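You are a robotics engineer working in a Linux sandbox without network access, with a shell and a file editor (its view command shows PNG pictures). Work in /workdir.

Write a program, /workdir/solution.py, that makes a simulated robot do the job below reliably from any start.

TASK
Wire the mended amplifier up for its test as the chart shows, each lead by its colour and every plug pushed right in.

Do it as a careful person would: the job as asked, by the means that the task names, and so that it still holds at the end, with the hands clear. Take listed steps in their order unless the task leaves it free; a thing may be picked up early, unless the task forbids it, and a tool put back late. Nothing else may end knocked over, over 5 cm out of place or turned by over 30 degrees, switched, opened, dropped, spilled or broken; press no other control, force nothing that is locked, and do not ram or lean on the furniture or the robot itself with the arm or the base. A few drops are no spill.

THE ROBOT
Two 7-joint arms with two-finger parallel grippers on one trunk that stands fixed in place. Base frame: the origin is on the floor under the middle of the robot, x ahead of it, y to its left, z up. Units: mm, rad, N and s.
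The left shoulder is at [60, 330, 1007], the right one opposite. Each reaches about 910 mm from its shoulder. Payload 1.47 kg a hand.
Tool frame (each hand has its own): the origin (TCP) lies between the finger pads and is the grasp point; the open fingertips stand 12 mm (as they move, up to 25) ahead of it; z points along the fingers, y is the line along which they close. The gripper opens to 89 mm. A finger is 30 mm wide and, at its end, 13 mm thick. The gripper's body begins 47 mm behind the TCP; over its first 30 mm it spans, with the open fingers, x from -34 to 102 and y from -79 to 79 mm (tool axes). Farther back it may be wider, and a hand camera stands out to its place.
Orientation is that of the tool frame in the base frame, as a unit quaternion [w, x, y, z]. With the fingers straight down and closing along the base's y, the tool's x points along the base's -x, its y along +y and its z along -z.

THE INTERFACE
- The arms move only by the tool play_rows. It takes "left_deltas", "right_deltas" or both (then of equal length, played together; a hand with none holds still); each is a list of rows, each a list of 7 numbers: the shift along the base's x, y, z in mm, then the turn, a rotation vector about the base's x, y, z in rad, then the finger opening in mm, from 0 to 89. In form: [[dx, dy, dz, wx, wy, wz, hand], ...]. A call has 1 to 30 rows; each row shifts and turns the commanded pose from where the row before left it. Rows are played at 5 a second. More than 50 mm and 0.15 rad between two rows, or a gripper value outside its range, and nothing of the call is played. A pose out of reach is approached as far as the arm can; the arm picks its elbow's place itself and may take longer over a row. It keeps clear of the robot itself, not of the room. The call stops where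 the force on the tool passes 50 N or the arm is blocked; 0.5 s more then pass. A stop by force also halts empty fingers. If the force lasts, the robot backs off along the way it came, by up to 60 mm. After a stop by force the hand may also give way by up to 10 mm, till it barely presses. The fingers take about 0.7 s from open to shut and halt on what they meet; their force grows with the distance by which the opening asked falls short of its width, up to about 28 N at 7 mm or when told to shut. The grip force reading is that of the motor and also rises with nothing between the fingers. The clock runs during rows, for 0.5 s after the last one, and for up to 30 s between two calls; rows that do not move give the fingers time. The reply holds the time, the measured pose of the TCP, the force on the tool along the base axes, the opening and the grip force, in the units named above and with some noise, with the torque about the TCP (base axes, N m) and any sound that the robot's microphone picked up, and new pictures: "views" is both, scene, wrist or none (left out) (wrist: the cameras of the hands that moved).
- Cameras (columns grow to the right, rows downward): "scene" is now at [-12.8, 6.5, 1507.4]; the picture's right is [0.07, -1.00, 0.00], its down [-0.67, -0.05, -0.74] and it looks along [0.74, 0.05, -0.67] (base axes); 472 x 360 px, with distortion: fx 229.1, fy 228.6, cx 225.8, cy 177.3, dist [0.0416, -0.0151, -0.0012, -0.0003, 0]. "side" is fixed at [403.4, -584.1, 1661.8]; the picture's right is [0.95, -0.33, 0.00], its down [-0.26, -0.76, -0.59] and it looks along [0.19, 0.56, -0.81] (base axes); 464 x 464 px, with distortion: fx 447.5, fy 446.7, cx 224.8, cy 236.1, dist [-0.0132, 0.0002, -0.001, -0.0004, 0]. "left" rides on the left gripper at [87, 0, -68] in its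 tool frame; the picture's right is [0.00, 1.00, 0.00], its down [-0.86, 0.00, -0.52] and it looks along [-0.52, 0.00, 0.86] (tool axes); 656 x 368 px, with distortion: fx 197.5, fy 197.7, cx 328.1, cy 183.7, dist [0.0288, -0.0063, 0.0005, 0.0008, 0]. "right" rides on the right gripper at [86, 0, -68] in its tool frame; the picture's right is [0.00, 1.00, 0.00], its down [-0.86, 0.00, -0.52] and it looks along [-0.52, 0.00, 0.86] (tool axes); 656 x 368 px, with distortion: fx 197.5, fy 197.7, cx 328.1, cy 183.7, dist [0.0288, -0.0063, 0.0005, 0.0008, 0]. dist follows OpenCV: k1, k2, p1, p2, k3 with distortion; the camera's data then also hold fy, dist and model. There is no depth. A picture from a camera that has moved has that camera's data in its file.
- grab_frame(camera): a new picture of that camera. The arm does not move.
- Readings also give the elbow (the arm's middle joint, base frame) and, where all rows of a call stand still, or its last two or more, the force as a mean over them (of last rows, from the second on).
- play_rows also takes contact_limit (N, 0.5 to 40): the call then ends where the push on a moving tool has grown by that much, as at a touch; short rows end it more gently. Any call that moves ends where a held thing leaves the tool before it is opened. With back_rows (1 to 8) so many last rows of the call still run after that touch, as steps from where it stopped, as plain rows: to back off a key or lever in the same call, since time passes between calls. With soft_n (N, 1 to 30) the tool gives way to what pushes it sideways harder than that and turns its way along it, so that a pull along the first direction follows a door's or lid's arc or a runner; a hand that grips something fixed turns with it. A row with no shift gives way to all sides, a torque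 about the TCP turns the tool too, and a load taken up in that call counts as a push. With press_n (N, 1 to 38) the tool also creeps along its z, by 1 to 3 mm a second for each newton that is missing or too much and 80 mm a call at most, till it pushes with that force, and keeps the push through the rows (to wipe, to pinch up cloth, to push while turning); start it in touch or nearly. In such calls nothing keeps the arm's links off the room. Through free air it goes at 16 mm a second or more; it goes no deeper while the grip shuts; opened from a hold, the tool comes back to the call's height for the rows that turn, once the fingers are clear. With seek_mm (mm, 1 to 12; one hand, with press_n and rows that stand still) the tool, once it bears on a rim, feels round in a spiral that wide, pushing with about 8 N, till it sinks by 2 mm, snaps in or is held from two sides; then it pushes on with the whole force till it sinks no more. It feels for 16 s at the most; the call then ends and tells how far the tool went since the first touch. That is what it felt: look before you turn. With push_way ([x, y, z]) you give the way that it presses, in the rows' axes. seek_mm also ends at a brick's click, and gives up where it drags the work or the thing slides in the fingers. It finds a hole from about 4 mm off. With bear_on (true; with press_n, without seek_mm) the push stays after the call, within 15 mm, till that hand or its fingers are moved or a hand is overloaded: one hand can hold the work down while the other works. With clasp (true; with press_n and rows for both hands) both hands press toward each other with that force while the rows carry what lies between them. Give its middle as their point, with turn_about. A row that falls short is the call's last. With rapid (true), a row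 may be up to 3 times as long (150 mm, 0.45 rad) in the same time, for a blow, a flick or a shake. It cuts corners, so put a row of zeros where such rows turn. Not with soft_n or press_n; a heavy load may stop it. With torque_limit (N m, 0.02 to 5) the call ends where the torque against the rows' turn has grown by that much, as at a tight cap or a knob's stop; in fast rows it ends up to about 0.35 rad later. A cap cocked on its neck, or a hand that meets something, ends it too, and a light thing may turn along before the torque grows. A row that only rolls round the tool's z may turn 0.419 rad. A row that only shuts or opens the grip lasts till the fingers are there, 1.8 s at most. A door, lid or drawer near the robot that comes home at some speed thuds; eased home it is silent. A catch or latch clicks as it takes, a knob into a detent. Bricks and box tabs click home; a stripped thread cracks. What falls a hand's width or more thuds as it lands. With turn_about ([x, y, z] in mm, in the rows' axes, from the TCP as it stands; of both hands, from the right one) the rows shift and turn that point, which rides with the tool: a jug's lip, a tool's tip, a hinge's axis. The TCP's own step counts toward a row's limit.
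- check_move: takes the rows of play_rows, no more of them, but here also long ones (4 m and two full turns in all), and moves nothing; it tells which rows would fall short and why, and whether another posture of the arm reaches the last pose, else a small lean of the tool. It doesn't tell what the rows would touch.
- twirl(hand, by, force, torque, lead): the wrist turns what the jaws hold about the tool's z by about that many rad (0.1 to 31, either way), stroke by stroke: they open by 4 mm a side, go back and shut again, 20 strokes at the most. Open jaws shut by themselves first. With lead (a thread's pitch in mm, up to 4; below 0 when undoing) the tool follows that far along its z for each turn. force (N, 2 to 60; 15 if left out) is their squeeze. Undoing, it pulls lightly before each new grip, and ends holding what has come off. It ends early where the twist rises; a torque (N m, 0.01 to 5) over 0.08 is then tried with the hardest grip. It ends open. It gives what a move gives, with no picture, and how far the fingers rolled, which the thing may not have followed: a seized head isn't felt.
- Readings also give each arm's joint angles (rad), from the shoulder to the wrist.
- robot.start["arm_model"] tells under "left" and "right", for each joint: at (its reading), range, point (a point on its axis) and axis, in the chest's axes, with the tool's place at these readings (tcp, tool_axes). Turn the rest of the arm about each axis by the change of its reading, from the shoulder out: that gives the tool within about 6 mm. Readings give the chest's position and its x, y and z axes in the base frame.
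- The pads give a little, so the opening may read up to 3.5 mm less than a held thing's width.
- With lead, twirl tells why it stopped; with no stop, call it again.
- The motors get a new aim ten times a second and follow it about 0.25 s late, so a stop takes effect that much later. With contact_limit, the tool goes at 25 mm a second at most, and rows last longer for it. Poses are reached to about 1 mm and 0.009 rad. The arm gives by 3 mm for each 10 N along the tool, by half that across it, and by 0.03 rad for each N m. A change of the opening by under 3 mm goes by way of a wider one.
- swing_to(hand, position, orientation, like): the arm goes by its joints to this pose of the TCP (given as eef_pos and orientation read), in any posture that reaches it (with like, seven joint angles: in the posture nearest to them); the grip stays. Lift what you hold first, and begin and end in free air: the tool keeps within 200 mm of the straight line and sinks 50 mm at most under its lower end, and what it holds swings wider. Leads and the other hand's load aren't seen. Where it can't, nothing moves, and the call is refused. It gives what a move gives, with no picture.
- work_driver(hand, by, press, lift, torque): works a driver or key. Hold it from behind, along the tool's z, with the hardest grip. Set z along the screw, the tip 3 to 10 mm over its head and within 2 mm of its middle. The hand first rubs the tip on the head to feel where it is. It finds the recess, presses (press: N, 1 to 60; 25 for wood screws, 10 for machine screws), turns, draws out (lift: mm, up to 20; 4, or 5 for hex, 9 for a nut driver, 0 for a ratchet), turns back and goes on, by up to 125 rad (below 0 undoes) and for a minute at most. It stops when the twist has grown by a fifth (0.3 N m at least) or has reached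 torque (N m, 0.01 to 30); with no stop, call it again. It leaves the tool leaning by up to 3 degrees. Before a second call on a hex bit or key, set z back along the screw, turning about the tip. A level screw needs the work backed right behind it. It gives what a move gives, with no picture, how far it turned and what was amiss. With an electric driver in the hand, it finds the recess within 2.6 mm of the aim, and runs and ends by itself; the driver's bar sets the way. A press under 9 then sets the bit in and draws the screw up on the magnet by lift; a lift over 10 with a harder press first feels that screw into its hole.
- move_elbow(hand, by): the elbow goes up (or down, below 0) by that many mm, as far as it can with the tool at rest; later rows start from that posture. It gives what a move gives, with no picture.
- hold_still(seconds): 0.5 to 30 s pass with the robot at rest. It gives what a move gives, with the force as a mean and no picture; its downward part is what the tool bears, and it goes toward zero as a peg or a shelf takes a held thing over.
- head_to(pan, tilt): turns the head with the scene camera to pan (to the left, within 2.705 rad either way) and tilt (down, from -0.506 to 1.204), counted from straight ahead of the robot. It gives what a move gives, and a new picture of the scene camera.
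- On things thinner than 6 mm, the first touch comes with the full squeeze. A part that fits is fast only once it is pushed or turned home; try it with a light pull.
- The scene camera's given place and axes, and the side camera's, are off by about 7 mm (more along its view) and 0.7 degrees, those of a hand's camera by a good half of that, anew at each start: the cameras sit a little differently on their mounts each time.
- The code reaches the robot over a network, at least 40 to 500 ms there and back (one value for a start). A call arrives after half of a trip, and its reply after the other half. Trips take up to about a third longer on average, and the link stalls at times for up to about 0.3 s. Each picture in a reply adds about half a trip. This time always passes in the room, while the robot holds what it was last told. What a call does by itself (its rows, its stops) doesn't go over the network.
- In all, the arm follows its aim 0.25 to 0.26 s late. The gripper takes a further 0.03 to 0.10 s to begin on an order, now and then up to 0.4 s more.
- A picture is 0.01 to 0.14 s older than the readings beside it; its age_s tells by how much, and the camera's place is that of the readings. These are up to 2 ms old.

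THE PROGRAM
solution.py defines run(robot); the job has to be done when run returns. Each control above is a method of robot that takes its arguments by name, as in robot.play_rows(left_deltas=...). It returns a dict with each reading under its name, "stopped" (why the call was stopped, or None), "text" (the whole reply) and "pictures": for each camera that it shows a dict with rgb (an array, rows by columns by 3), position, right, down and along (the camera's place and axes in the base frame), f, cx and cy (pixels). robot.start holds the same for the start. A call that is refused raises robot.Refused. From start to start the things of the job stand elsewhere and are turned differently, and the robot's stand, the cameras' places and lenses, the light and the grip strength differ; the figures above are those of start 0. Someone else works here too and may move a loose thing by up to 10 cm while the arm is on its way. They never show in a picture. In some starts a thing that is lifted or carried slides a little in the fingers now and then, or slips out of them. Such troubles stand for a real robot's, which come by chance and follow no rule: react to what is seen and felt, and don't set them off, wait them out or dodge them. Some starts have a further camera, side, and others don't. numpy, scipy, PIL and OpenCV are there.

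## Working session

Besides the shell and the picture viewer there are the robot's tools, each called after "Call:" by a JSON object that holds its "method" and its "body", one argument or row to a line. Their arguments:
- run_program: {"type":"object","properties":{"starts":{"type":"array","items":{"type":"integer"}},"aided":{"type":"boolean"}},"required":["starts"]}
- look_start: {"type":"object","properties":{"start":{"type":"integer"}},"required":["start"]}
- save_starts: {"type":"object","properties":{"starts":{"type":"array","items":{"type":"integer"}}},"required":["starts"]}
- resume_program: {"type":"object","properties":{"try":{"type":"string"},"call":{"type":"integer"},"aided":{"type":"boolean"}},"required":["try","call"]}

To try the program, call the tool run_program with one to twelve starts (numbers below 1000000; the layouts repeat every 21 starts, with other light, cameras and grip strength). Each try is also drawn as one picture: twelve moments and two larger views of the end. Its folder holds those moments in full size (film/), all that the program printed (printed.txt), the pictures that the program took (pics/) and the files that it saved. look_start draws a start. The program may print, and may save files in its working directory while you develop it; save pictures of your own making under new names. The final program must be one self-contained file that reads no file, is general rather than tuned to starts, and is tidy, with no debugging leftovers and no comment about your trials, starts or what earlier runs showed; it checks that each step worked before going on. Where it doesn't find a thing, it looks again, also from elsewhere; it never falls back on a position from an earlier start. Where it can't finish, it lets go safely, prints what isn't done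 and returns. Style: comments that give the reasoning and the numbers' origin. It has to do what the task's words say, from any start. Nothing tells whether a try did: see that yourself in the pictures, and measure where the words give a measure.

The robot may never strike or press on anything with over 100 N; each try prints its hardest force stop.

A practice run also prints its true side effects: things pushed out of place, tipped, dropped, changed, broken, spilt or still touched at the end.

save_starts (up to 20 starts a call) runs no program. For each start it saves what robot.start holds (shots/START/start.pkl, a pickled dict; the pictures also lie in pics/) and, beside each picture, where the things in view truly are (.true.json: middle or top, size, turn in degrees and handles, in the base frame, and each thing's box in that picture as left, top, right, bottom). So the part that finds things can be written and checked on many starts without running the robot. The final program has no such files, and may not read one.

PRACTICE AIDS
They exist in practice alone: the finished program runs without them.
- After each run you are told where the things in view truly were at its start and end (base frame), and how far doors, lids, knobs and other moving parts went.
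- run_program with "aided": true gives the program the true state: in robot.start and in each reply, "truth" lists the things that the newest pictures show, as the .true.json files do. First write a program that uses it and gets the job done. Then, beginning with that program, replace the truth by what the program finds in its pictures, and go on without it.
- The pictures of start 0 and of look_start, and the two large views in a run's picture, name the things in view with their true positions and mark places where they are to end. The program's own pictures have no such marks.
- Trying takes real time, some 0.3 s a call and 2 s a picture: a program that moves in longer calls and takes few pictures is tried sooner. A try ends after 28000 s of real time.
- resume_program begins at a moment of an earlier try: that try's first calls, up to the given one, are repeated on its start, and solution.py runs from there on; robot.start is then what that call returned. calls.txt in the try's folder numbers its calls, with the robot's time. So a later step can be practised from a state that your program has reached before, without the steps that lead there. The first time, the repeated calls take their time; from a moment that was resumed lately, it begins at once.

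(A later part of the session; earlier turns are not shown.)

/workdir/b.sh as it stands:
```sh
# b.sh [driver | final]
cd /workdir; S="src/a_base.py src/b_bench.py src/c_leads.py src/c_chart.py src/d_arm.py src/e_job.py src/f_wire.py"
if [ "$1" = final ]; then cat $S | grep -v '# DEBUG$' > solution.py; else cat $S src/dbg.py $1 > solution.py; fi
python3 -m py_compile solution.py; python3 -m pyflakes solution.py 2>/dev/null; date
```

```bash
cd /workdir; cat n.sh; wc -l solution.py; cut -c1-170 runs/037_start83/notes.txt | head -120
```

```text
# condensed notes: only the unusual lines
for r in "$@"; do for d in runs/${r}*; do echo "== $d"; grep -E "TROUBLE|CRASH|REFUSED|Not done|Stopped|All seven|real time|snap False|unplug|put down|drawn out|carry:|heard|leant|refused|Error|sweep st|plough st|rearrange|straighten|taut|short of|snap True proud (0\.9|[1-9]|-[2-9])|check: bare (\[.+\]|.*True)|now cost.*style \([^8]|now cost inf" $d/notes.txt | uniq -f1 | awk '{k=$0; sub(/^#[0-9]+/,"",k); if (++c[k]<=2) print}' | sed 's/ \+/ /g' | cut -c1-${W:-130} | head -${N:-40}; done; done
1612 solution.py
#20 bench [669.2   9.3 742.1] -0.05 error 0.13
#20 chart [array([186.,  80., -10.]), array([186.,  81., -10.])] True
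#20    red [(573,37,747.6 y58 d0 s0.98), (531,66,747.6 y58 d0 s0.97)]
#20    yellow [(566,-187,747.6 y87 d0 s0.98), (618,-189,747.6 y87 d0 s0.98)]
#20    green [(776,355,747.6 y161 d0 s0.97), (758,306,747.6 y159 d0 s0.96)]
#20    blue [(540,211,747.6 y-74 d0 s0.98), (590,225,747.6 y-74 d0 s0.97)]
#20    purple [(646,-270,747.6 y155 d0 s0.97), (624,-317,747.6 y158 d0 s0.97)]
#20    white [(674,407,747.6 y160 d0 s0.95), (655,358,747.6 y161 d0 s0.93)]
#20    black [(677,-467,747.6 y-148 d0 s0.96), (646,-426,747.6 y-148 d0 s0.95)]
#24 red look [-95.8  27.8] [(574,38,747.6 y58 d0 s0.97), (530,65,747.6 y58 d0 s0.97)]
#24    left takes (574,38,747.6 y58 d0 s0.97) cost -6 style (8.0, 20.0) yaw 58
#28    measured (575,38,748.1 y58 d-0 s0.97) low 0.4
#28    now cost -6 style (8.0, 20.0) yaw 58
#31    take: past 5.3 width 11.6 shoulder [-18.8  -0.   24.5] angle 8.0
#31    far share 0.09
#38    straighten from -120 [(589,-87,747.6 y-72 d0 s0.94), (554,140,747.6 y90 d0 s0.84)] [554.3 139.4 787.1]
#38    beside [(75, (0, 20)), (75, (0, 20))]
#42    take: past 5.3 width 11.8 shoulder [-20.   -0.   19.8] angle 0.2
#44    taut [ 557.9 -223.6  792.6] [-0.4, 2.5, 0.9] stopped in row 30 (right hand): the force on the tool changed by as much as was asked; the commanded pose now lies on 
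#51    trail at [-143. -125.    0.]
#60    gauge -0.1 F [ 0.4 -0.2  0. ]
#64    entry: off [-0.1  0.4  4.3] left 7.0 F [-1.5  1.1  3.4]
#68    push: snap True proud 0.1 F 5.7 w 11.6 [-2.8  4.5  8.9] 0.2* [-7.   5.6 15.9] 0.1* [-4.9  3.5 14.8] 0.1*
#71    DONE amplifier V+
#75 red look [-108.  -90.] [(556,-91,747.6 y-126 d0 s0.97)]
#75    left takes (556,-91,747.6 y-126 d0 s0.97) cost -44 style (8.0, 20.0) yaw -126
#81    measured (557,-91,748.0 y-126 d1 s0.95) low 0.3
#81    now cost -44 style (8.0, 20.0) yaw -126
#84    take: past 5.3 width 12.4 shoulder [-20.1  -0.   24.5] angle 8.0
#84    throw back from [-106.9  -93.6   27. ] side -1.0
#90    gauge 1.0 F [ 0.3 -0.2  0.6]
#94    entry: off [0.4 0.  4.5] left 14.7 F [0.3 0.5 1.3]
#95    seek: [2.8 0.4 0. ] True
#98    push: snap True proud -0.5 F 6.4 w 12.4 [-2.8  0.7 10.7] -0.1* [-2.3  0.7 16.4] -0.4*
#101    DONE supply +12 V
#105 blue look [-129.4  201.9] [(540,211,747.6 y-73 d0 s0.94), (591,225,747.6 y-72 d0 s0.93)]
#105    left takes (540,211,747.6 y-73 d0 s0.94) cost 28 style (8.0, 20.0) yaw -73
#109    measured (541,211,747.8 y-73 d-1 s0.94) low 0.1
#109    now cost 28 style (8.0, 20.0) yaw -73
#112    take: past 5.6 width 11.7 shoulder [-17.4   0.   23.8] angle 7.9
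#112    far share 0.28
#112    trail at [-143.  125.    0.]
#121    gauge -0.7 F [-1.   0.   0.8]
#125    entry: off [1.1 0.2 4.8] left 12.0 F [ 2.1  0.5 -0.6]
#126    seek: [1.1 0.6 0. ] True
#129    push: snap True proud 0.0 F 5.0 w 11.7 [-7.8  2.8 11.4] -0.0* [-4.7  1.8 14. ] -0.0*
#132    DONE amplifier SPK+
#136 blue look [-108.   90.] [(563,105,747.6 y139 d0 s0.97)]
#136    right takes (563,105,747.6 y139 d0 s0.97) cost -28 style (8.0, 20.0) yaw 139
#142    measured (562,105,748.5 y139 d0 s0.96) low 0.8
#142    now cost -28 style (8.0, 20.0) yaw 139
#145    take: past 5.4 width 11.7 shoulder [-21.   -0.   24.6] angle 8.2
#145    throw back from [-102.8   89.9   25.7] side 1.0
#151    gauge -0.6 F [0.5 0.9 0.9]
#155    entry: off [-1.  -0.7  4.2] left 8.0 F [ 0.9  1.2 -3. ]
#159    push: snap True proud 0.1 F 1.5 w 11.7 [-6.9  0.1  9.6] 4.5 [-1.9  1.3 11.3] 0.2* [-4.4 -0.3 16.6] 0.2*
#162    DONE meter A
#166 black look [   8.1 -476.4] [(677,-467,747.6 y-148 d0 s0.95), (646,-426,747.6 y-148 d0 s0.90)]
#166    right takes (677,-467,747.6 y-148 d0 s0.95) cost 8 style (8.0, 20.0) yaw -148
#170    measured (678,-467,747.5 y-148 d-1 s0.78) low -0.3
#170    now cost 45 style (8.0, 20.0) yaw -148
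#173    take: past 5.2 width 11.5 shoulder [-21.2   0.   24.7] angle 8.0
#173    far share 0.4
#173    trail at [-143.  185.    0.]
#182    gauge 0.1 F [0.8 0.6 0.9]
#186    entry: off [ 0.2 -1.3  4.6] left 6.8 F [ 0.5 -2.5  3.1]
#189    push: snap True proud 0.2 F 4.6 w 11.5 [-0.6 -3.1  8.4] 0.2* [-4.3 -3.9 15.4] 0.2*
#192    DONE amplifier GND
#196 black look [-108.  150.] [(568,154,747.6 y118 d0 s0.90)]
#196    left takes (568,154,747.6 y118 d0 s0.90) cost -22 style (8.0, 20.0) yaw 118
#200    measured (568,154,747.6 y118 d0 s0.78) low 0.0
#200    now cost 15 style (8.0, 20.0) yaw 118
#203    take: past 5.3 width 12.1 shoulder [-19.6  -0.   24.3] angle 7.8
#203    throw back from [-98.5 137.4  27. ] side 1.0
#209    gauge -0.5 F [-1.  -0.5  0.5]
#213    entry: off [-0.2 -0.1  4.1] left 14.8 F [0.4 0.4 1.4]
#214    seek: [4.1 0.5 4.5] False
#217    push: snap False proud 2.1 F 4.4 w 11.7 [-8.3  2.2 15.3] 2.5 [-6.3  2.5 18.1] 2.2
#223    gauge 1.1 F [0.3 0.4 0.5]
#227    entry: off [-0.1 -0.1  4.2] left 8.3 F [ 1.3 -1.2 -2.5]
#232    push: snap False proud 2.2 F 4.1 w 11.8 [-6.1  1.   9.3] 4.8 [-5.7  2.5 16.8] 2.6 [-6.6  2.6 17.3] 2.3 [-4.5  1.7 18.3] 2.2
#238    gauge 2.0 F [ 0.1 -0.4  0.6]
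#243    entry: off [1.1 0.3 5.3] left 8.3 F [ 1.4  1.  -3.9]
#247    push: snap False proud 2.5 F 3.9 w 11.8 [-6.5  2.2 10.9] 4.5 [-7.5  3.2 15.9] 2.8 [-6.1  2.5 18.1] 2.6
#253    gauge 1.7 F [-0.5 -0.4  0.3]
#258    entry: off [ 0.2 -0.2  6.2] left 13.6 F [-0.9  0.2  0.1]
#259    seek: [-0.8  0.3  4.3] False
#263    push: snap True proud 0.0 F 5.9 w 11.7 [-5.4  2.9 10.8] 0.1* [-5.4  2.  12.5] 0.1* [-5.3  2.7 16.9] -0.1*
#266    DONE supply 0 V
#270 yellow look [-103.2 -195.9] [(567,-170,747.6 y85 d0 s0.96), (618,-189,747.6 y87 d0 s0.96)]
#270    right takes (567,-170,747.6 y85 d0 s0.96) cost 32 style (8.0, 20.0) yaw 85
#274    measured (567,-170,747.5 y85 d-0 s0.97) low -0.1
#274    now cost 32 style (8.0, 20.0) yaw 85
#277    take: past 5.3 width 11.6 shoulder [-19.3   0.   24.4] angle 8.1
#277    far share 0.37
#277    trail at [-143.  215.    0.]
#286    gauge 0.3 F [-0.2  0.7  1. ]
#290    entry: off [-0.5  0.3  5. ] left 9.2 F [ 0.   0.5 -0.4]
#294    push: snap False proud 3.8 F 4.6 w 11.6 [-7.3 -4.5 10.8] 6.0 [-6.5 -4.  15.9] 4.8 [-4.7 -2.1 18.6] 3.8
#300    gauge 1.0 F [-0.1  0.4 -0.1]
#304    entry: off [ 1.4 -0.2  4.1] left 8.1 F [0.6 1.1 3.3]
#307    push: snap True proud -0.2 F 6.0 w 11.6 [-2.7 -1.4  9.4] 0.1* [-4.6 -3.  15.8] -0.1*
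#310    DONE amplifier IN
#314 yellow look [-108.  180.] [(566,168,747.6 y115 d0 s0.96)]
#314    left takes (566,168,747.6 y115 d0 s0.96) cost -79 style (8.0, 20.0) yaw 115
#318    measured (566,169,748.4 y115 d-1 s0.97) low 0.6
#318    now cost -75 style (8.0, 20.0) yaw 115
#321    take: past 5.5 width 11.7 shoulder [-21.2  -0.   24.5] angle 7.7
#321    throw back from [-101.2  150.1   26.8] side 1.0
#327    gauge -0.2 F [ 0.  -0.7 -0.5]
#331    entry: off [-0.2 -0.2  3.9] left 6.7 F [2.2 0.6 3.2]
#334    push: snap True proud -0.3 F 7.3 w 11.7 [-2.2 -0.5  8.1] -0.1* [-3.4  0.7 17.9] -0.3*
#337    DONE generator OUT
#341 purple look [ -23.3 -278.9] [(615,-409,747.6 y93 d0 s0.67)]
#343 purple look [ -90. -200.] [(617,-361,747.6 y91 d0 s0.74)]
#345 purple look [  -0. -420.] [(616,-390,747.6 y92 d0 s0.67)]
#349 purple look [-90.   0.] []
#351 purple look [-90. 200.] []
#353 purple look [  0. 420.] []
#353    right takes (617,-361,747.6 y91 d0 s0.74) cost 36 style (8.0, 20.0) yaw 91
```

```bash
cd /workdir; cut -c1-170 runs/037_start83/notes.txt | sed -n '121,400p' | grep -v -E "now cost|measured|gauge|far share"
```

```text
#359 TROUBLE purple lead: the plug is not where it was seen
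#363 purple look [ -23.3 -278.9] [(615,-411,747.6 y92 d0 s0.70)]
#365 purple look [ -90. -200.] [(617,-363,747.6 y91 d0 s0.77), (617,-385,747.6 y91 d0 s0.68)]
#367 purple look [  -0. -420.] [(616,-394,747.6 y93 d0 s0.69)]
#371 purple look [-90.   0.] []
#373 purple look [-90. 200.] []
#375 purple look [  0. 420.] []
#375    right takes (617,-385,747.6 y91 d0 s0.68) cost 81 style (8.0, 20.0) yaw 91
#384    take: past 5.1 width 2.7 shoulder [-18.8   0.   24.9] angle 8.2
#386 TROUBLE purple lead: the fingers did not close on one plug
#390 purple look [ -23.3 -278.9] []
#392 purple look [ -90. -200.] []
#394 purple look [  -0. -420.] []
#398 purple look [-90.   0.] []
#400 purple look [-90. 200.] []
#402 purple look [  0. 420.] []
#402    rearrange inf tug 859.0 anew inf
#409    put down 8 [ -60.8 -297.    90. ] 78
#418 purple look [ -82.1 -404.1] []
#420 purple look [  -0. -420.] []
#422 purple look [ -90. -200.] [(608,-319,747.6 y-84 d0 s0.66)]
#426 purple look [-90.   0.] [(608,-322,747.6 y-85 d0 s0.69)]
#428 purple look [-90. 200.] []
#430 purple look [  0. 420.] []
#430    right takes (608,-322,747.6 y-85 d0 s0.69) cost 203 style (8.0, 20.0) yaw -85
#438    take: past -3.8 width 22.0 shoulder [-18.7  -0.   33.4] angle 7.5
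#440 TROUBLE purple lead: the fingers did not close on one plug
#444 purple look [ -82.1 -404.1] []
#446 purple look [  -0. -420.] []
#448 purple look [ -90. -200.] []
#452 purple look [-90.   0.] [(608,-322,747.6 y-83 d0 s0.67)]
#454 purple look [-90. 200.] []
#456 purple look [  0. 420.] []
#456    rearrange 833.0 tug 1036.0 anew inf
#456    right takes (608,-322,747.6 y-83 d0 s0.67) cost 833 style (8.0, 20.0) yaw -83
#464    take: past -3.8 width 22.0 shoulder [-17.9  -0.   33.4] angle 7.8
#466 TROUBLE purple lead: the fingers did not close on one plug
#470 purple look [ -82.1 -404.1] []
#472 purple look [  -0. -420.] []
#474 purple look [ -90. -200.] []
#478 purple look [-90.   0.] [(609,-322,747.6 y-82 d0 s0.65)]
#480 purple look [-90. 200.] []
#482 purple look [  0. 420.] []
#482    rearrange 1070.0 tug 1150.0 anew inf
#482    right takes (609,-322,747.6 y-82 d0 s0.65) cost 1070 style (0, 20) yaw -82
#488 TROUBLE purple lead: the plug is not where it was seen
#492 purple look [ -82.1 -404.1] []
#494 purple look [  -0. -420.] []
#496 purple look [ -90. -200.] []
#500 purple look [-90.   0.] [(609,-322,747.6 y-81 d0 s0.65)]
#502 purple look [-90. 200.] []
#504 purple look [  0. 420.] []
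#504    rearrange 1270.0 tug 1259.0 anew inf
#511    put down 13 [ -89.7 -362.8   90. ] 282
#520 purple look [-112.7 -255.6] [(665,-331,747.6 y71 d0 s0.97), (564,-284,747.6 y93 d0 s0.96)]
#520    right takes (564,-284,747.6 y93 d0 s0.96) cost 4 style (8.0, 20.0) yaw 93
#527    take: past 5.3 width 11.4 shoulder [-20.    0.   24.5] angle 8.2
#527    trail at [-143. -215.    0.]
#540    entry: off [0.3 1.1 4.8] left 6.4 F [ 0.9 -0.3  4.4]
#543    push: snap False proud 1.9 F 7.6 w 11.4 [-3.7 -2.1 15. ] 2.5 [-5.2 -2.8 19.6] 1.8
#553    entry: off [ 1.2 -0.4  5.5] left 7.4 F [1.1 1.1 4.3]
#556    push: snap True proud 0.8 F 7.0 w 11.6 [-2.7 -2.3 12.1] 1.0* [-6.8 -4.6 20.6] 0.9*
#560        ['heard: pop']
#567    entry: off [-0.5 -0.5  5.4] left 6.1 F [ 1.1  0.2 -0.1]
#570    push: snap True proud -0.1 F 4.1 w 11.5 [-3.3 -1.8  8. ] 0.0* [-6.5 -4.3 17.1] -0.1*
#573    DONE amplifier SPK-
#577 purple look [-108. -180.] [(591,-153,747.6 y-122 d0 s0.97)]
#577    right takes (591,-153,747.6 y-122 d0 s0.97) cost 430 style (-12, 2) yaw -122
#584    take: past 7.7 width 12.4 shoulder [-1.5  0.  22.5] angle -2.6
#585    put down 7 [-119.1 -191.2  130. ] -129
#586    drawn out [-183.2 -269.8  130. ] [0.3, -0.5, 0.1]
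#595 purple look [-117.5 -193.1] [(554,-174,747.6 y-94 d0 s0.95)]
#595    right takes (554,-174,747.6 y-94 d0 s0.95) cost -52 style (8.0, 20.0) yaw -94
#602    take: past 5.4 width 11.5 shoulder [-20.4  -0.   24.4] angle 8.0
#602    throw back from [-114.2 -175.    26.9] side -1.0
#612    entry: off [ 0.8 -0.5  4.5] left 7.9 F [2.3 1.3 2.2]
#615    push: snap True proud -0.1 F 5.7 w 11.5 [-0.2 -0.2 10.2] 0.0* [-4.6 -2.1 15.7] -0.0*
#618    DONE speaker -
#622 green look [106.2 345.5] [(776,355,747.6 y160 d0 s0.96), (758,306,747.6 y159 d0 s0.96)]
#622    rearrange 524.0 tug inf anew inf
#622    left takes (776,355,747.6 y160 d0 s0.96) cost 524 style (-12, 20) yaw 160
#629    take: past 2.6 width 11.6 shoulder [-20.7  -0.   21.3] angle -11.9
#630    put down 34 [ 10.5 479.3  90. ] 122
#640 green look [  1.6 493.4] [(748,305,747.6 y-131 d0 s0.97), (680,490,747.6 y150 d0 s0.96)]
#640    left takes (680,490,747.6 y150 d0 s0.96) cost 0 style (8.0, 20.0) yaw 150
#647    take: past 5.4 width 11.6 shoulder [-20.2  -0.   24.4] angle 8.1
#647    trail at [-143.  185.    0.]
#660    entry: off [0.2 0.9 5.6] left 6.2 F [0.  0.8 3.8]
#663    push: snap False proud 1.9 F 8.3 w 11.6 [-6.5  5.5 17. ] 2.0 [-5.6  3.9 17.9] 1.9
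#673    entry: off [0.  0.4 4.6] left 6.3 F [-1.   1.1  3.9]
#676    push: snap True proud 0.1 F 6.1 w 11.7 [-8.2  5.2 14.2] 1.6 [-6.2  3.6 17.2] 0.0*
#679    DONE amplifier COM
#683 green look [-108.  150.] [(554,172,747.6 y115 d0 s0.97)]
#683    left takes (554,172,747.6 y115 d0 s0.97) cost -71 style (8.0, 20.0) yaw 115
#690    take: past 5.4 width 11.8 shoulder [-19.8   0.   24.4] angle 7.9
#690    throw back from [-111.9  156.    26.9] side 1.0
#700    entry: off [0.6 0.  5.2] left 6.9 F [-2.   1.2  2.8]
#703    push: snap True proud 0.1 F 6.2 w 11.8 [-7.1  1.4 13.7] 0.1* [-7.2  1.9 15.1] 0.1*
#706    DONE generator COM
#710 white look [  4.5 397.7] [(655,358,747.6 y164 d0 s0.93), (673,412,747.6 y160 d0 s0.91)]
#710    left takes (655,358,747.6 y164 d0 s0.93) cost 51 style (8.0, 20.0) yaw 164
#717    take: past 7.1 width 11.5 shoulder [-21.2   0.   23. ] angle 8.0
#717    trail at [-143. -235.    0.]
#730    entry: off [ 0.4 -0.2  5. ] left 8.9 F [ 2.7 -1.6 -0.7]
#735    push: snap True proud 0.4 F 2.4 w 11.5 [-2.2  2.2  9.8] 5.5 [-5.5  4.2 14.7] 2.4 [-4.9  3.6 16.1] 0.9* [-2.1  3.  18.3] 0.5*
#738    DONE meter COM
#742 white look [-108. -200.] [(575,-196,747.6 y-119 d0 s0.96)]
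#742    right takes (575,-196,747.6 y-119 d0 s0.96) cost -48 style (8.0, 20.0) yaw -119
#749    take: past 5.4 width 11.4 shoulder [-19.3   0.   24.6] angle 8.2
#749    throw back from [ -89.6 -197.4   26.9] side -1.0
#759    entry: off [-0.2  0.8  5.9] left 8.1 F [2.5 1.7 2.7]
#762    push: snap True proud 0.3 F 4.3 w 11.4 [-4.8 -1.  11.4] 0.2* [-6.3  0.3 14.7] 0.2*
#765    DONE speaker +
#773 check: bare [] popped False doubted 8
#783    push: snap True proud 2.2 F 3.6 w 12.6 [-1.5  0.8 13.5] 2.4* [-0.3  0.7 18.8] 2.2*
#783    pressed again supply +12 V 0.6
#796    push: snap True proud 2.3 F 4.2 w 11.6 [-4.6  0.2 13.8] 2.4* [-2.1  0.5 18.7] 2.3*
#796    pressed again meter A 0.2
#809    push: snap True proud 2.1 F 4.9 w 11.8 [-5.8  2.6 12.9] 2.2* [-2.2  2.6 19.3] 2.1*
#809    pressed again supply 0 V 0.2
#824    push: snap True proud -1.1 F 6.9 w 3.8 [-16.5   4.2  17.5] 2.8* [-14.1   2.9  16.7] -0.3* [-10.1   2.4  13.7] -1.2* [-7.   1.3 14.6] -1.7*
#824    pressed again amplifier IN 7.3
#828        ['heard: pop']
#830 TROUBLE amplifier IN: the fingers did not close on a plug in the socket
#841    push: snap True proud 0.8 F 6.6 w 11.7 [-2.4 -0.8 10.4] 1.0* [-1.5 -1.3 17.1] 0.9* [-3.2 -0.6 20.3] 0.9*
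#841    pressed again amplifier SPK- 0.2
#852 check: bare [] popped True doubted 0
#862    push: snap True proud 2.3 F 5.4 w 12.5 [-3.2  3.  13.1] 2.5* [-3.4  0.5 19. ] 2.2*
#862    pressed again supply +12 V 0.3
#875    push: snap True proud 1.3 F 5.7 w 11.6 [-3.6 -1.1 11.8] 1.4* [-4.9 -1.8 18. ] 1.3*
#875    pressed again meter A 0.1
#888    push: snap True proud 1.2 F 7.3 w 11.9 [-2.9  1.7 11.9] 1.2* [-3.9  2.4 21. ] 1.3*
#888    pressed again supply 0 V 0.0
#898        ['heard: pop']
#901 TROUBLE amplifier IN: the fingers did not close on a plug in the socket
#911    push: snap True proud 2.5 F 7.6 w 11.6 [-5.3 -1.7 16.2] 2.5* [-7.3 -0.9 21.3] 2.4*
#911    pressed again generator OUT 0.2
#925    push: snap True proud -0.3 F 5.9 w 11.5 [-5.3 -0.1  8.5] -0.3* [-4.5  0.3 13.3] -0.3* [-4.4 -0.1 17.3] -0.4*
#925    pressed again amplifier SPK- 0.1
#939    push: snap True proud 0.6 F 6.8 w 11.7 [-7.6 -3.6 17. ] 0.7* [-4.7 -1.8 15.4] 0.6* [-5.7 -2.  20.2] 0.6*
#939    pressed again speaker - 0.1
#953    push: snap True proud 2.1 F 6.6 w 12.0 [-11.5   1.8  14.3] 2.2* [-8.8  3.1 18. ] 2.1* [-4.7  1.8 18.4] 2.0*
#953    pressed again amplifier COM 0.3
#966    push: snap True proud 0.1 F 4.9 w 11.4 [-5.6  2.4 11.1] 0.4* [-7.8  3.7 20.5] 0.1*
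#966    pressed again generator COM 0.3
#980    push: snap True proud 1.5 F 6.6 w 11.6 [-4.7  1.7 15.5] 1.6* [-3.   0.1 15.9] 1.5* [-2.2 -0.5 19.9] 1.6*
#980    pressed again meter COM 0.6
#993    push: snap True proud 2.0 F 4.2 w 11.2 [-9.5 -2.5 17.8] 1.9* [-7.7 -2.4 19.4] 2.0*
#993    pressed again speaker + 0.0
#1000 yellow look [-103.2  158.1] []
#1002 yellow look [-90. 200.] []
#1004 yellow look [-90.   0.] []
#1006 yellow look [  0. 420.] []
#1010 yellow look [ -90. -200.] []
#1012 yellow look [  -0. -420.] []
#1012    rearrange inf tug inf anew 400
#1020        ['heard: pop']
#1022    trail at [-143.  215.    0.]
#1035    entry: off [0.4 0.4 5. ] left 6.4 F [-1.9  0.6  3.9]
#1038    push: snap True proud 0.1 F 6.4 w 11.4 [-5.9  3.5 12.3] 0.1* [-3.4  2.9 14.3] 0.1*
#1041    DONE amplifier IN
#1045 yellow look [-108.  180.] [(528,116,747.6 y78 d0 s0.94)]
#1045    left takes (528,116,747.6 y78 d0 s0.94) cost -21 style (8.0, 20.0) yaw 78
#1052    take: past 7.1 width 11.6 shoulder [-19.8   0.   20.6] angle 8.0
#1052    throw back from [-140.5  103.1   25.4] side 1.0
#1062    entry: off [ 0.5 -0.6  5.3] left 7.0 F [ 1.9 -0.4  3.8]
#1065    push: snap True proud 0.4 F 6.6 w 11.6 [ 0.3  0.1 11. ] 0.4* [-1.7  0.8 19.5] 0.3*
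#1068    DONE generator OUT
#1076 check: bare [] popped True doubted 1
#1086    push: snap True proud -0.1 F 7.1 w 12.3 [-2.1 -0.7  8.8] -0.0* [-3.6  1.2 14.8] -0.1*
#1086    pressed again supply +12 V 0.0
#1099    push: snap True proud 0.5 F 6.2 w 11.7 [-3.1 -0.5  9.5] 0.4* [-2.5 -0.7 19.7] 0.5*
#1099    pressed again meter A -0.2
#1112    push: snap True proud 2.2 F 8.0 w 11.6 [-5.7  0.6 16.1] 2.4* [-3.9  0.6 18.3] 2.2*
#1112    pressed again supply 0 V 0.3
#1125    push: snap True proud 0.6 F 7.4 w 11.7 [-2.9  2.1 10.7] 0.7* [-5.2 -1.4 19. ] 0.6*
#1125    pressed again amplifier SPK- 0.1
#1138    push: snap True proud 0.5 F 8.0 w 11.8 [-6.7  0.3 13.8] 0.7* [-7.5 -1.3 19.9] 0.6*
#1138    pressed again speaker - 0.2
#1150    push: snap True proud 3.2 F 0.6 w 11.8
#1150    pressed again amplifier COM 0.1
#1163    push: snap True proud 2.3 F 4.2 w 11.5 [-9.3  3.6 17. ] 2.2* [-7.1  1.4 19.3] 2.2*
#1163    pressed again generator COM 0.1
#1176    push: snap True proud 2.1 F 6.2 w 11.5 [-6.2  2.2 13.1] 2.3* [-4.9  0.4 20.1] 2.1*
#1176    pressed again meter COM 0.3
#1189    push: snap True proud 1.6 F 6.0 w 11.6 [-9.3 -0.6 17.1] 1.6* [-7.1 -1.2 19.2] 1.6*
#1189    pressed again speaker + 0.2
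#1202    push: snap True proud 1.7 F 7.2 w 12.0 [-4.1  0.8 13.9] 1.9* [-2.3  0.2 19.1] 1.7*
#1202    pressed again amplifier IN 0.8
#1215    push: snap True proud 0.9 F 5.3 w 11.6 [-4.1  0.6 13.6] 1.1* [-7.4  0.2 18.8] 0.9*
#1215    pressed again generator OUT 0.2
#1226 check: bare [] popped False doubted 0
#1228 All seven leads are plugged in as the chart shows.
#1228 real time 3180
```

```bash
cd /workdir; N=22 W=120 bash n.sh 037_start70 037_start72 037_start65 037_start68; ls runs/037_start83 | head -20
```

```text
== runs/037_start70
#46 push: snap False proud 7.7 F 0.2 w 11.6 [-6.9 1.8 14. ] 10.8 [-6.3 2.9 17.6] 10.2
#61 push: snap False proud 3.5 F 5.5 w 11.5 [-6.2 1.7 8.9] 4.4 [-10.3 4.4 19.4] 4.0 [-4. 1.1 16.8] 3.7 [-4.1 1.3 18.6] 3
#77 push: snap False proud 2.1 F 7.7 w 11.5 [-7.2 2.5 15.6] 2.4 [-3.8 3.2 17. ] 2.3 [-4.8 1.9 19. ] 2.2
#92 push: snap True proud 1.2 F 5.9 w 11.9 [-5.6 1.3 10.3] 1.6* [-12.5 4.7 21.7] 1.4* [-3.1 1.9 17.8] 1.2*
#96 ['heard: pop']
#99 sweep stopped [-16.5 28.2 0.6] [0.3, -1.2, 0.2]
#289 push: snap False proud 2.3 F 4.4 w 11.4 [-8.1 4.6 11.5] 4.2 [-8.2 5.5 15.4] 2.4 [-7.5 4.3 17.9] 2.2
#402 TROUBLE green lead: the fingers did not close on one plug
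#410 now cost 439 style (-12, 2) yaw 169
#414 put down 21 [-123.3 227.5 90. ] -137
#447 push: snap False proud 1.6 F 7.3 w 11.4 [-6.4 3.7 17.3] 2.4 [-3.9 2.7 16.8] 2.0 [-4.3 1.1 19.2] 1.6
#462 push: snap False proud 1.5 F 10.0 w 11.9 [-7.5 3.6 16.2] 2.3 [-4.2 2.9 16.4] 1.7 [-6.6 4.7 20.1] 1.3
#477 push: snap False proud 2.1 F 5.3 w 11.5 [-7.7 2.2 13. ] 3.0 [-7.8 3.8 16.4] 2.1 [-7.2 3.5 19.8] 2.1
#491 push: snap False proud 2.2 F 6.2 w 11.6 [-3.6 3.4 13.3] 2.9 [-6.1 5.4 20.6] 2.2
#506 push: snap False proud 2.4 F 6.1 w 11.7 [-6.6 4.6 15.2] 2.4 [-7.6 4.6 18.3] 2.3
#511 TROUBLE green lead: the plug did not go in
#512 put down 28 [-103.1 -54.7 130. ] -143
#547 push: snap False proud 2.4 F 6.7 w 11.3 [-8.1 3.9 16.1] 2.9 [-5.4 2.2 16.9] 2.5 [-3.7 2.1 18.1] 2.4
#574 now cost 400 style (0, 20) yaw -2
#578 put down 8 [-125.3 -86.2 130. ] 39
#580 drawn out [-225.7 -167.2 130. ] [-0.1, 0.2, -1.2]
#642 push: snap False proud 2.8 F 7.9 w 11.3 [-4.6 2.8 13. ] 3.1 [-6.4 4.9 18.1] 2.7
== runs/037_start72
#225 push: snap False proud 1.1 F 6.7 w 11.7 [-6.7 -2.9 11.1] 2.4 [-6.5 -3.5 18.6] 1.2
#239 push: snap False proud 1.5 F 7.8 w 11.7 [-6.3 -5.6 15.3] 2.2 [-5. -3.7 16.7] 1.5 [-4.9 -4.3 18.8] 1.4
#246 sweep stopped [-16.7 28.1 1.6] [0.8, -1.5, -0.3]
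#252 push: snap False proud 1.6 F 5.7 w 11.8 [-6.1 -3.3 13.7] 2.3 [-3.8 -2.8 18.2] 1.6
#268 push: snap False proud 1.9 F 9.2 w 11.8 [-6.2 -4.8 15. ] 2.6 [-7.4 -5. 17.8] 2.2 [-2.6 -1.5 17.5] 2.1 [-3.8 -3.4 20
#283 push: snap False proud 2.0 F 6.3 w 11.3 [-6.1 -3.9 13. ] 2.7 [-5.7 -4. 17.2] 2.2 [-4.9 -2.4 18.7] 2.0
#288 TROUBLE yellow lead: the plug did not go in
#289 put down 27 [-121.3 58.9 130. ] 173
#312 straighten from -120 [(552,-100,747.9 y-18 d0 s0.96), (558,138,747.9 y99 d0 s0.88)] [555.7 139.3 787.4]
#318 taut [ 555.7 -206.9 793.2] [0.8, 2.3, -0.1] stopped in row 18 (right hand): the force on the tool changed by as muc
#342 push: snap True proud 1.9 F 6.2 w 11.7 [-3.6 0.4 13.3] 2.7 [-2.8 1. 17.9] 1.9*
#346 ['heard: pop']
#356 push: snap False proud 1.9 F 6.0 w 11.9 [-2.5 0.9 13.4] 3.3 [-4.8 0.6 18.3] 2.0
#370 push: snap False proud 2.5 F 8.2 w 11.6 [-3.7 1.8 14.6] 2.9 [-2.1 2.1 17.8] 2.5
#386 push: snap False proud 1.7 F 4.4 w 11.5 [-2.4 1.3 7.5] 5.1 [-5. 2. 14.2] 2.8 [-2.3 1.9 17.2] 2.3 [-0.9 1.9 19.2] 1.
#393 sweep stopped [-17.9 28.1 1.1] [0.0, -0.8, 0.1]
#400 push: snap False proud 1.6 F 6.1 w 11.7 [-3.6 1.5 12.5] 2.2 [-4.9 2.5 18.6] 1.6
#405 TROUBLE yellow lead: the plug did not go in
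#406 put down 24 [-101.4 58.7 130. ] 172
#440 push: snap False proud 0.8 F 8.4 w 11.4 [-4.2 3.6 13.3] 2.4 [-4.5 2.5 17.5] 1.5 [-3.9 2.6 19. ] 1.2
#464 now cost 404 style (0, 20) yaw -177
#468 put down 8 [-125. 117.1 130. ] 150
== runs/037_start65
#200 push: snap False proud 1.7 F 3.2 w 11.7 [-7. 2.2 11.1] 4.3 [-4.3 1.6 15.2] 2.6 [-5.6 1.5 17.3] 1.9 [-3.4 1.4 19.1] 
#214 push: snap False proud 2.2 F 4.1 w 11.4 [-7. 2. 14.8] 2.5 [-6.7 2.3 17.8] 2.3
#228 push: snap False proud 1.6 F 7.1 w 11.7 [-6.2 3.6 15.6] 2.1 [-4. 1.7 18.4] 1.7
#242 push: snap False proud 2.2 F 5.9 w 11.5 [-7.8 2.7 16. ] 2.8 [-7.5 2.7 18.9] 2.2
#256 push: snap False proud 1.8 F 8.3 w 11.5 [-8. 2.9 15.4] 2.4 [-8. 3.2 18.8] 1.8
#261 TROUBLE black lead: the plug did not go in
#262 put down 33 [-101.3 0.9 130. ] -174
#264 drawn out [-243.9 -13.2 130. ] [0.8, 0.5, 0.0]
#564 All seven leads are plugged in as the chart shows.
#564 real time 1499
== runs/037_start68
#48 push: snap True proud 1.2 F 6.1 w 11.3 [-3.7 2.7 8.3] 1.2* [-8.3 3.7 18.1] 1.1* [-4.5 3.2 17.2] 1.1* [-4.1 1.8 18.8]
#52 ['heard: pop']
#249 swing refused
#342 now cost 416 style (-12, 20) yaw 170
#346 put down 44 [-110.2 269.9 90. ] -153
#479 All seven leads are plugged in as the chart shows.
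#479 real time 1283
bench.pkl
calls.log
calls.txt
film
film.png
log.pkl
notes.txt
pics
printed.txt
solution.py
```

```bash
cd /workdir; cp -r src src_037; bash b.sh final; wc solution.py; awk 'length>120' solution.py | wc -l; python3 -m pyflakes solution.py 2>&1 | head; sed -n 1,330p solution.py
```

```text
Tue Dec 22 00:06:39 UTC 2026
 1531  9938 78691 solution.py
0
python3.13: No module named pyflakes
"""Wire the amplifier up for its test as the chart shows.

The hand cameras measure the sockets, read the chart and find the plugs by colour. Lead by
lead, one plug is picked up and pushed home while the other is laid down in front of the
instruments; then that one follows. A plug counts as right in when it is heard to snap and
is felt to stand on the case. Lengths are in mm, forces in N and angles in degrees.
"""
import functools
import itertools

import cv2
import numpy as np
from scipy.optimize import least_squares, linear_sum_assignment
from scipy.spatial.distance import cdist
from scipy.spatial.transform import Rotation

HANDS = ("left", "right")
SIDE = {"left": 1.0, "right": -1.0}
UP = np.array([0.0, 0.0, 1.0])


class Trouble(Exception):
    """A step did not work out; the caller may try it again in another way."""


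class Lost(Trouble):
    """A lead is out of sight or reach; trying again at once is of no use."""


# ---------------------------------------------------------------- geometry

def vec(*values):
    return np.array(values, float)


def norm(v):
    return float(np.linalg.norm(v))


def turn(rotvec):
    return Rotation.from_rotvec(rotvec).as_matrix()


def turn_of(matrix):
    return Rotation.from_matrix(matrix).as_rotvec()


def about_z(degrees):
    return turn(UP * np.radians(degrees))


def heading(degrees):
    return about_z(degrees)[:, 0]


def bearing(v):
    return float(np.degrees(np.arctan2(v[1], v[0])))


def wrap(degrees):
    return (degrees + 180.0) % 360.0 - 180.0


def tool_axes(yaw, lean):
    """The hand's axes. With no lean the fingers point down and the camera looks along
    the heading `yaw`; a lean tips the fingers that way too, which lowers the camera."""
    return about_z(yaw) @ turn([0.0, -np.radians(lean), 0.0]) @ np.diag([-1.0, 1.0, -1.0])


def box_corners(low, high):
    return np.array(list(itertools.product(*zip(low, high))), float)


def peak(scores):
    """Row and column of the highest score, refined by a parabola; None at the border."""
    i, j = np.unravel_index(np.argmax(scores), scores.shape)
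    if not (0 < i < scores.shape[0] - 1 and 0 < j < scores.shape[1] - 1):
        return None

    def vertex(a, b, c):
        return 0.5 * (a - c) / min(a - 2 * b + c, -1e-9)

    return i + vertex(*scores[i - 1:i + 2, j]), j + vertex(*scores[i, j - 1:j + 2])


# ---------------------------------------------------------------- cameras

class View:
    """One picture of a hand camera, with the error of its mount taken out."""

    def __init__(self, picture, hand, pose, opening):
        self.hand, self.pose, self.opening = hand, pose, opening
        self.rgb = np.asarray(picture["rgb"], np.uint8)
        self.told_position = np.array(picture["position"], float)
        self.told_axes = np.array([picture[k] for k in ("right", "down", "along")], float).T
        self.focal = vec(picture["f"], picture.get("fy", picture["f"]))
        self.middle = vec(picture["cx"], picture["cy"])
        self.lens = np.array(picture.get("dist", np.zeros(5)), float)
        self.mount(np.zeros(6))

    def mount(self, error):
        """Apply a mount error: shift (mm) and turn (mrad) in the camera's own axes."""
        self.position = self.told_position + self.told_axes @ error[:3]
        self.axes = self.told_axes @ turn(error[3:] * 1e-3)
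        return self

    def pixels(self, points):
        """Where points show. What lies behind or far beside the camera lands off the picture."""
        p = (np.asarray(points, float) - self.position) @ self.axes
        depth = np.maximum(p[..., 2], np.hypot(p[..., 0], p[..., 1]) / 2.4 + 1e-6)
        x, y = p[..., 0] / depth, p[..., 1] / depth
        k1, k2, p1, p2, k3 = self.lens
        rr = x * x + y * y
        gain = 1 + rr * (k1 + rr * (k2 + rr * k3))
        u = x * gain + 2 * p1 * x * y + p2 * (rr + 2 * x * x)
        v = y * gain + 2 * p2 * x * y + p1 * (rr + 2 * y * y)
        return np.stack([u, v], -1) * self.focal + self.middle

    def rays(self, pixels):
        matrix = np.diag([*self.focal, 1.0])
        matrix[:2, 2] = self.middle
        flat = cv2.undistortPointsIter(np.asarray(pixels, float).reshape(-1, 1, 2), matrix, self.lens,
                                       None, None, (cv2.TERM_CRITERIA_COUNT, 20, 0)).reshape(-1, 2)
        return np.c_[flat, np.ones(len(flat))] @ self.axes.T

    def at_height(self, pixels, z):
        rays = self.rays(pixels)
        return self.position + rays * ((z - self.position[2]) / rays[:, 2])[:, None]

    def mm_per_pixel(self, point):
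        return float((point - self.position) @ self.axes[:, 2] / self.focal[0])

    def outline(self, points, mask=None):
        """Paint the convex outline of points into a mask of the picture's size."""
        mask = np.zeros(self.rgb.shape[:2], np.uint8) if mask is None else mask
        cv2.fillConvexPoly(mask, cv2.convexHull(np.round(self.pixels(points)).astype(np.int32)), 1)
        return mask

    def own_hand(self):
        """Mask of what the hand hides from its own camera."""
        position, axes = self.pose
        mask = np.zeros(self.rgb.shape[:2], np.uint8)
        for low, high in gripper_boxes(self.opening)[:-1]:
            self.outline(position + box_corners(low, high) @ axes.T, mask)
        return cv2.dilate(mask, np.ones((5, 5), np.uint8))

    def sample(self, points, image=None):
        """The picture (or a map made from it) at the places where a grid of points shows."""
        uv = self.pixels(points).astype(np.float32)
        return cv2.remap(self.rgb if image is None else image, uv[..., 0], uv[..., 1], cv2.INTER_LINEAR)


def level_grid(middle, half_x, half_y, step, yaw=0.0):
    """Points of a level rectangle; rows run along the heading `yaw`, columns across it."""
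    along, across = np.meshgrid(np.arange(-round(half_x / step), round(half_x / step) + 1) * step,
                                np.arange(-round(half_y / step), round(half_y / step) + 1) * step,
                                indexing="ij")
    return middle + along[..., None] * heading(yaw) + across[..., None] * heading(yaw + 90)


def gripper_boxes(opening):
    """The hand as boxes in its own frame: fingers, their links, the body and last the camera.
    The fingers ride on 55 mm links, so their tips go from 12 mm (open) to 25 mm ahead."""
    gap = opening / 2
    tip = -30 + np.sqrt(55.0 ** 2 - (gap - 9) ** 2)
    boxes = []
    for s in (-1, 1):
        boxes.append(((-15, s * gap, tip - 42), (15, s * (gap + 13), tip)))
        boxes.append(((-17, s * min(gap + 2, 12), -50), (17, s * (gap + 36), tip - 38)))
    return boxes + [((-24, -72, -100), (24, 72, -47)), ((-34, -52, -150), (34, 52, -62)),
                    ((66, -19, -100), (102, 19, -60))]


# ---------------------------------------------------------------- the instruments

# Measured in close pictures, in mm from the bench top under the middle of the amplifier's
# front row: back, left, up. Each instrument: its left side, its right side, its height.
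CASES = {"generator": (263, 177, 48), "supply": (164, 76, 56), "amplifier": (64, -64, 42),
         "meter": (-75, -145, 38), "speaker": (-155, -255, 54)}
CASE_FRONT, CASE_BACK = -25, 105
SHADES = {"generator": 0.5, "supply": 0.9, "amplifier": 0.18, "meter": 0.7, "speaker": 0.5}  # In green light.
# Each socket: its instrument, how far back and left it is, and whether its ring is red.
SOCKETS = {
    "generator OUT": ("generator", 0, 235, True), "generator COM": ("generator", 0, 205, False),
    "supply +12 V": ("supply", 0, 135, True), "supply 0 V": ("supply", 0, 105, False),
    "amplifier V+": ("amplifier", 45, 45, True), "amplifier GND": ("amplifier", 45, 15, False),
    "amplifier SPK+": ("amplifier", 45, -45, True), "amplifier IN": ("amplifier", 0, 45, True),
    "amplifier COM": ("amplifier", 0, 15, False), "amplifier SPK-": ("amplifier", 0, -45, False),
    "meter A": ("meter", 0, -95, True), "meter COM": ("meter", 0, -125, False),
    "speaker -": ("speaker", 0, -190, False), "speaker +": ("speaker", 0, -220, True)}
LAYOUT = {name: vec(back, left, CASES[case][2]) for name, (case, back, left, _) in SOCKETS.items()}


def find_socket(view, name, guess, reach, rings_only=False):
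    """The pixel of a socket that lies within `reach` mm of `guess`, or None.

    In green light every socket looks alike: a dark disc with pale rings 2.3 to 3.3 mm and
    7 to 8 mm from its middle. The rings give the truest middle; the disc against its case
    serves where a soft lens has blurred them away."""
    u, v = view.pixels(guess)
    ray = guess - view.position
    height, width = view.rgb.shape[:2]
    if not (10 < u < width - 10 and 10 < v < height - 10) or -ray[2] < 0.45 * norm(ray):
        return None
    step, half = 0.25, 10.0
    radius = np.linalg.norm(level_grid(np.zeros(3), half, half, step), axis=-1)
    zones = np.digitize(radius, [2.3, 3.3, 7.0, 8.1])
    patch = view.sample(level_grid(guess, reach + half, reach + half, step), view.rgb[..., 1].astype(np.float32))
    for shades, blur, rim, least in (([0, 1, 0, 1, 0], 0.7, 7.9, 0.7),
                                     ([0.05, 0.5, 0.12, 0.6, SHADES[SOCKETS[name][0]]], 1.3, 8.8, 0.85)):
        drawing = cv2.GaussianBlur(np.float32(shades)[zones], (0, 0), blur * norm(ray) / view.focal[0] / step)
        scores = cv2.matchTemplate(patch, drawing, cv2.TM_CCOEFF_NORMED, mask=np.float32(radius < rim))
        scores = np.nan_to_num(scores, posinf=0.0, neginf=0.0)
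        at = peak(scores)
        if at is not None and scores.max() > least:
            return view.pixels(guess + vec(at[0] * step - reach, at[1] * step - reach, 0))
        if rings_only:
            break
    return None


class Bench:
    """Where the instruments stand, and how each hand camera really sits on its mount."""

    def __init__(self):
        self.origin, self.yaw = None, 0.0
        self.mounts = {hand: np.zeros(6) for hand in HANDS}
        self.offsets = {name: np.zeros(3) for name in SOCKETS}
        self.sightings = []

    @property
    def top(self):
        return self.origin[2]

    def place(self, local):
        return self.origin + np.asarray(local, float) @ about_z(self.yaw).T

    def local(self, points):
        return (np.asarray(points, float) - self.origin) @ about_z(self.yaw)

    def socket(self, name):
        return self.place(LAYOUT[name]) + self.offsets[name]

    def recognise(self, view):
        """Find the row by its seven red sockets. Any two red spots, taken for two of them,
        fix its place, turn and height; the guess that explains the most spots wins."""
        rgb = view.rgb.astype(np.float32) + 8
        red = (rgb[..., 0] > 1.9 * np.maximum(rgb[..., 1], rgb[..., 2])).astype(np.uint8)
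        _, _, stats, spots = cv2.connectedComponentsWithStats(red)
        spots = spots[(stats[:, 4] >= 10) & (stats[:, 2:4].max(1) < 30)]
        if len(spots) < 5:
            return False
        rays = view.rays(spots)
        slopes = rays[:, :2] / -np.minimum(rays[:, 2:], -1e-3)
        reds = np.array([LAYOUT[name] for name in SOCKETS if SOCKETS[name][3]])
        best = (0.0, None, None)
        for a, b in itertools.combinations(reds, 2):
            for i, j in itertools.permutations(range(len(spots)), 2):
                drop = 300.0
                for _ in range(3):
                    span = slopes[i] * (drop - a[2]) - slopes[j] * (drop - b[2])
                    drop = a[2] + (drop - a[2]) * norm((a - b)[:2]) / max(norm(span), 1e-6)
                yaw = wrap(bearing(span) - bearing(a - b))
                if abs(yaw) > 45 or not 120 < drop < 600:
                    continue
                origin = view.position + vec(*slopes[i] * (drop - a[2]), a[2] - drop) - about_z(yaw) @ a
                shown = view.pixels(origin + reds @ about_z(yaw).T)
                misses = np.linalg.norm(shown[:, None] - spots, axis=-1).min(1)
                score = np.exp(-(misses / 4) ** 2).sum()
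                if score > best[0]:
                    best = (score, origin, yaw)
        if best[0] < 4.2:
            return False
        _, self.origin, self.yaw = best
        return True

    def sight(self, view, reach, names=SOCKETS):
        """Note the sockets that a picture shows; their number is returned."""
        view.mount(self.mounts[view.hand])
        found = {name: find_socket(view, name, self.socket(name), reach) for name in names}
        found = {name: pixel for name, pixel in found.items() if pixel is not None}
        if found:
            self.sightings.append((view, found))
        return len(found)

    def adjust(self):
        """Fit the row's place and both mounts to all sightings. Seen with the hand turned
        different ways, a mount's error shifts the sockets differently and so gives itself
        away. Weights: a sighting is good to 0.15 px; a mount is off by some 4 mm and 7 mrad.
        Returns the usual miss in pixels."""
        names = list(SOCKETS)
        spread = np.r_[np.tile([4, 4, 4, 7, 7, 7], 2), np.full(3 * len(names), 1.0)]

        def adopt(x):
            self.origin, self.yaw = x[:3].copy(), x[3]
            self.mounts = dict(zip(HANDS, x[4:16].reshape(2, 6).copy()))
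            self.offsets = dict(zip(names, x[16:].reshape(-1, 3).copy()))

        def misses(x):
            adopt(x)
            axes = about_z(self.yaw)
            places = {name: self.origin + axes @ LAYOUT[name] + self.offsets[name] for name in names}
            errors = [(view.mount(self.mounts[view.hand]).pixels([places[name] for name in found])
                       - list(found.values())).ravel() / 0.15 for view, found in self.sightings]
            return np.concatenate(errors + [x[4:] / spread])

        first = np.r_[self.origin, self.yaw, *self.mounts.values(), *self.offsets.values()]
        fit = least_squares(misses, first, loss="soft_l1", f_scale=2.0, xtol=1e-5, ftol=1e-5)
        return 0.15 * float(np.median(np.abs(misses(fit.x)[:-len(spread)])))



# ---------------------------------------------------------------- the leads

MAT = ((-165, -575), (190, 593))  # Corners of the mat as far back as the chart, in bench axes.
# Hue of each lead against the mat, in degrees. White and black go by brightness instead.
HUES = {"red": 5, "yellow": 55, "green": 132, "blue": -144, "purple": -72}
COLOURS = (*HUES, "white", "black")
# A plug, measured in close pictures: its radius along its axis, counted forward from the
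# shoulder where the pin comes out. From behind: cable, cone and body.
PLUG_RADIUS, PIN_LENGTH = 5.5, 15.0
PLUG_PROFILE = ((-54, -39, -38, -27.5, -27, 0), (1.8, 1.8, 2.2, 4.2, PLUG_RADIUS, PLUG_RADIUS))
ALONG, ASIDE = np.meshgrid(np.arange(-50, 12.1), np.arange(-9, 9.1), indexing="ij")


@functools.lru_cache(maxsize=None)
def plug_outline(slant, blur):
    """A plug as it shows on a sheet through its axis, to a camera `slant` degrees off that axis.
    Each ring of the plug shows as an ellipse; together they make its outline."""
    rings = np.arange(-54, 0.1, 0.5)
```

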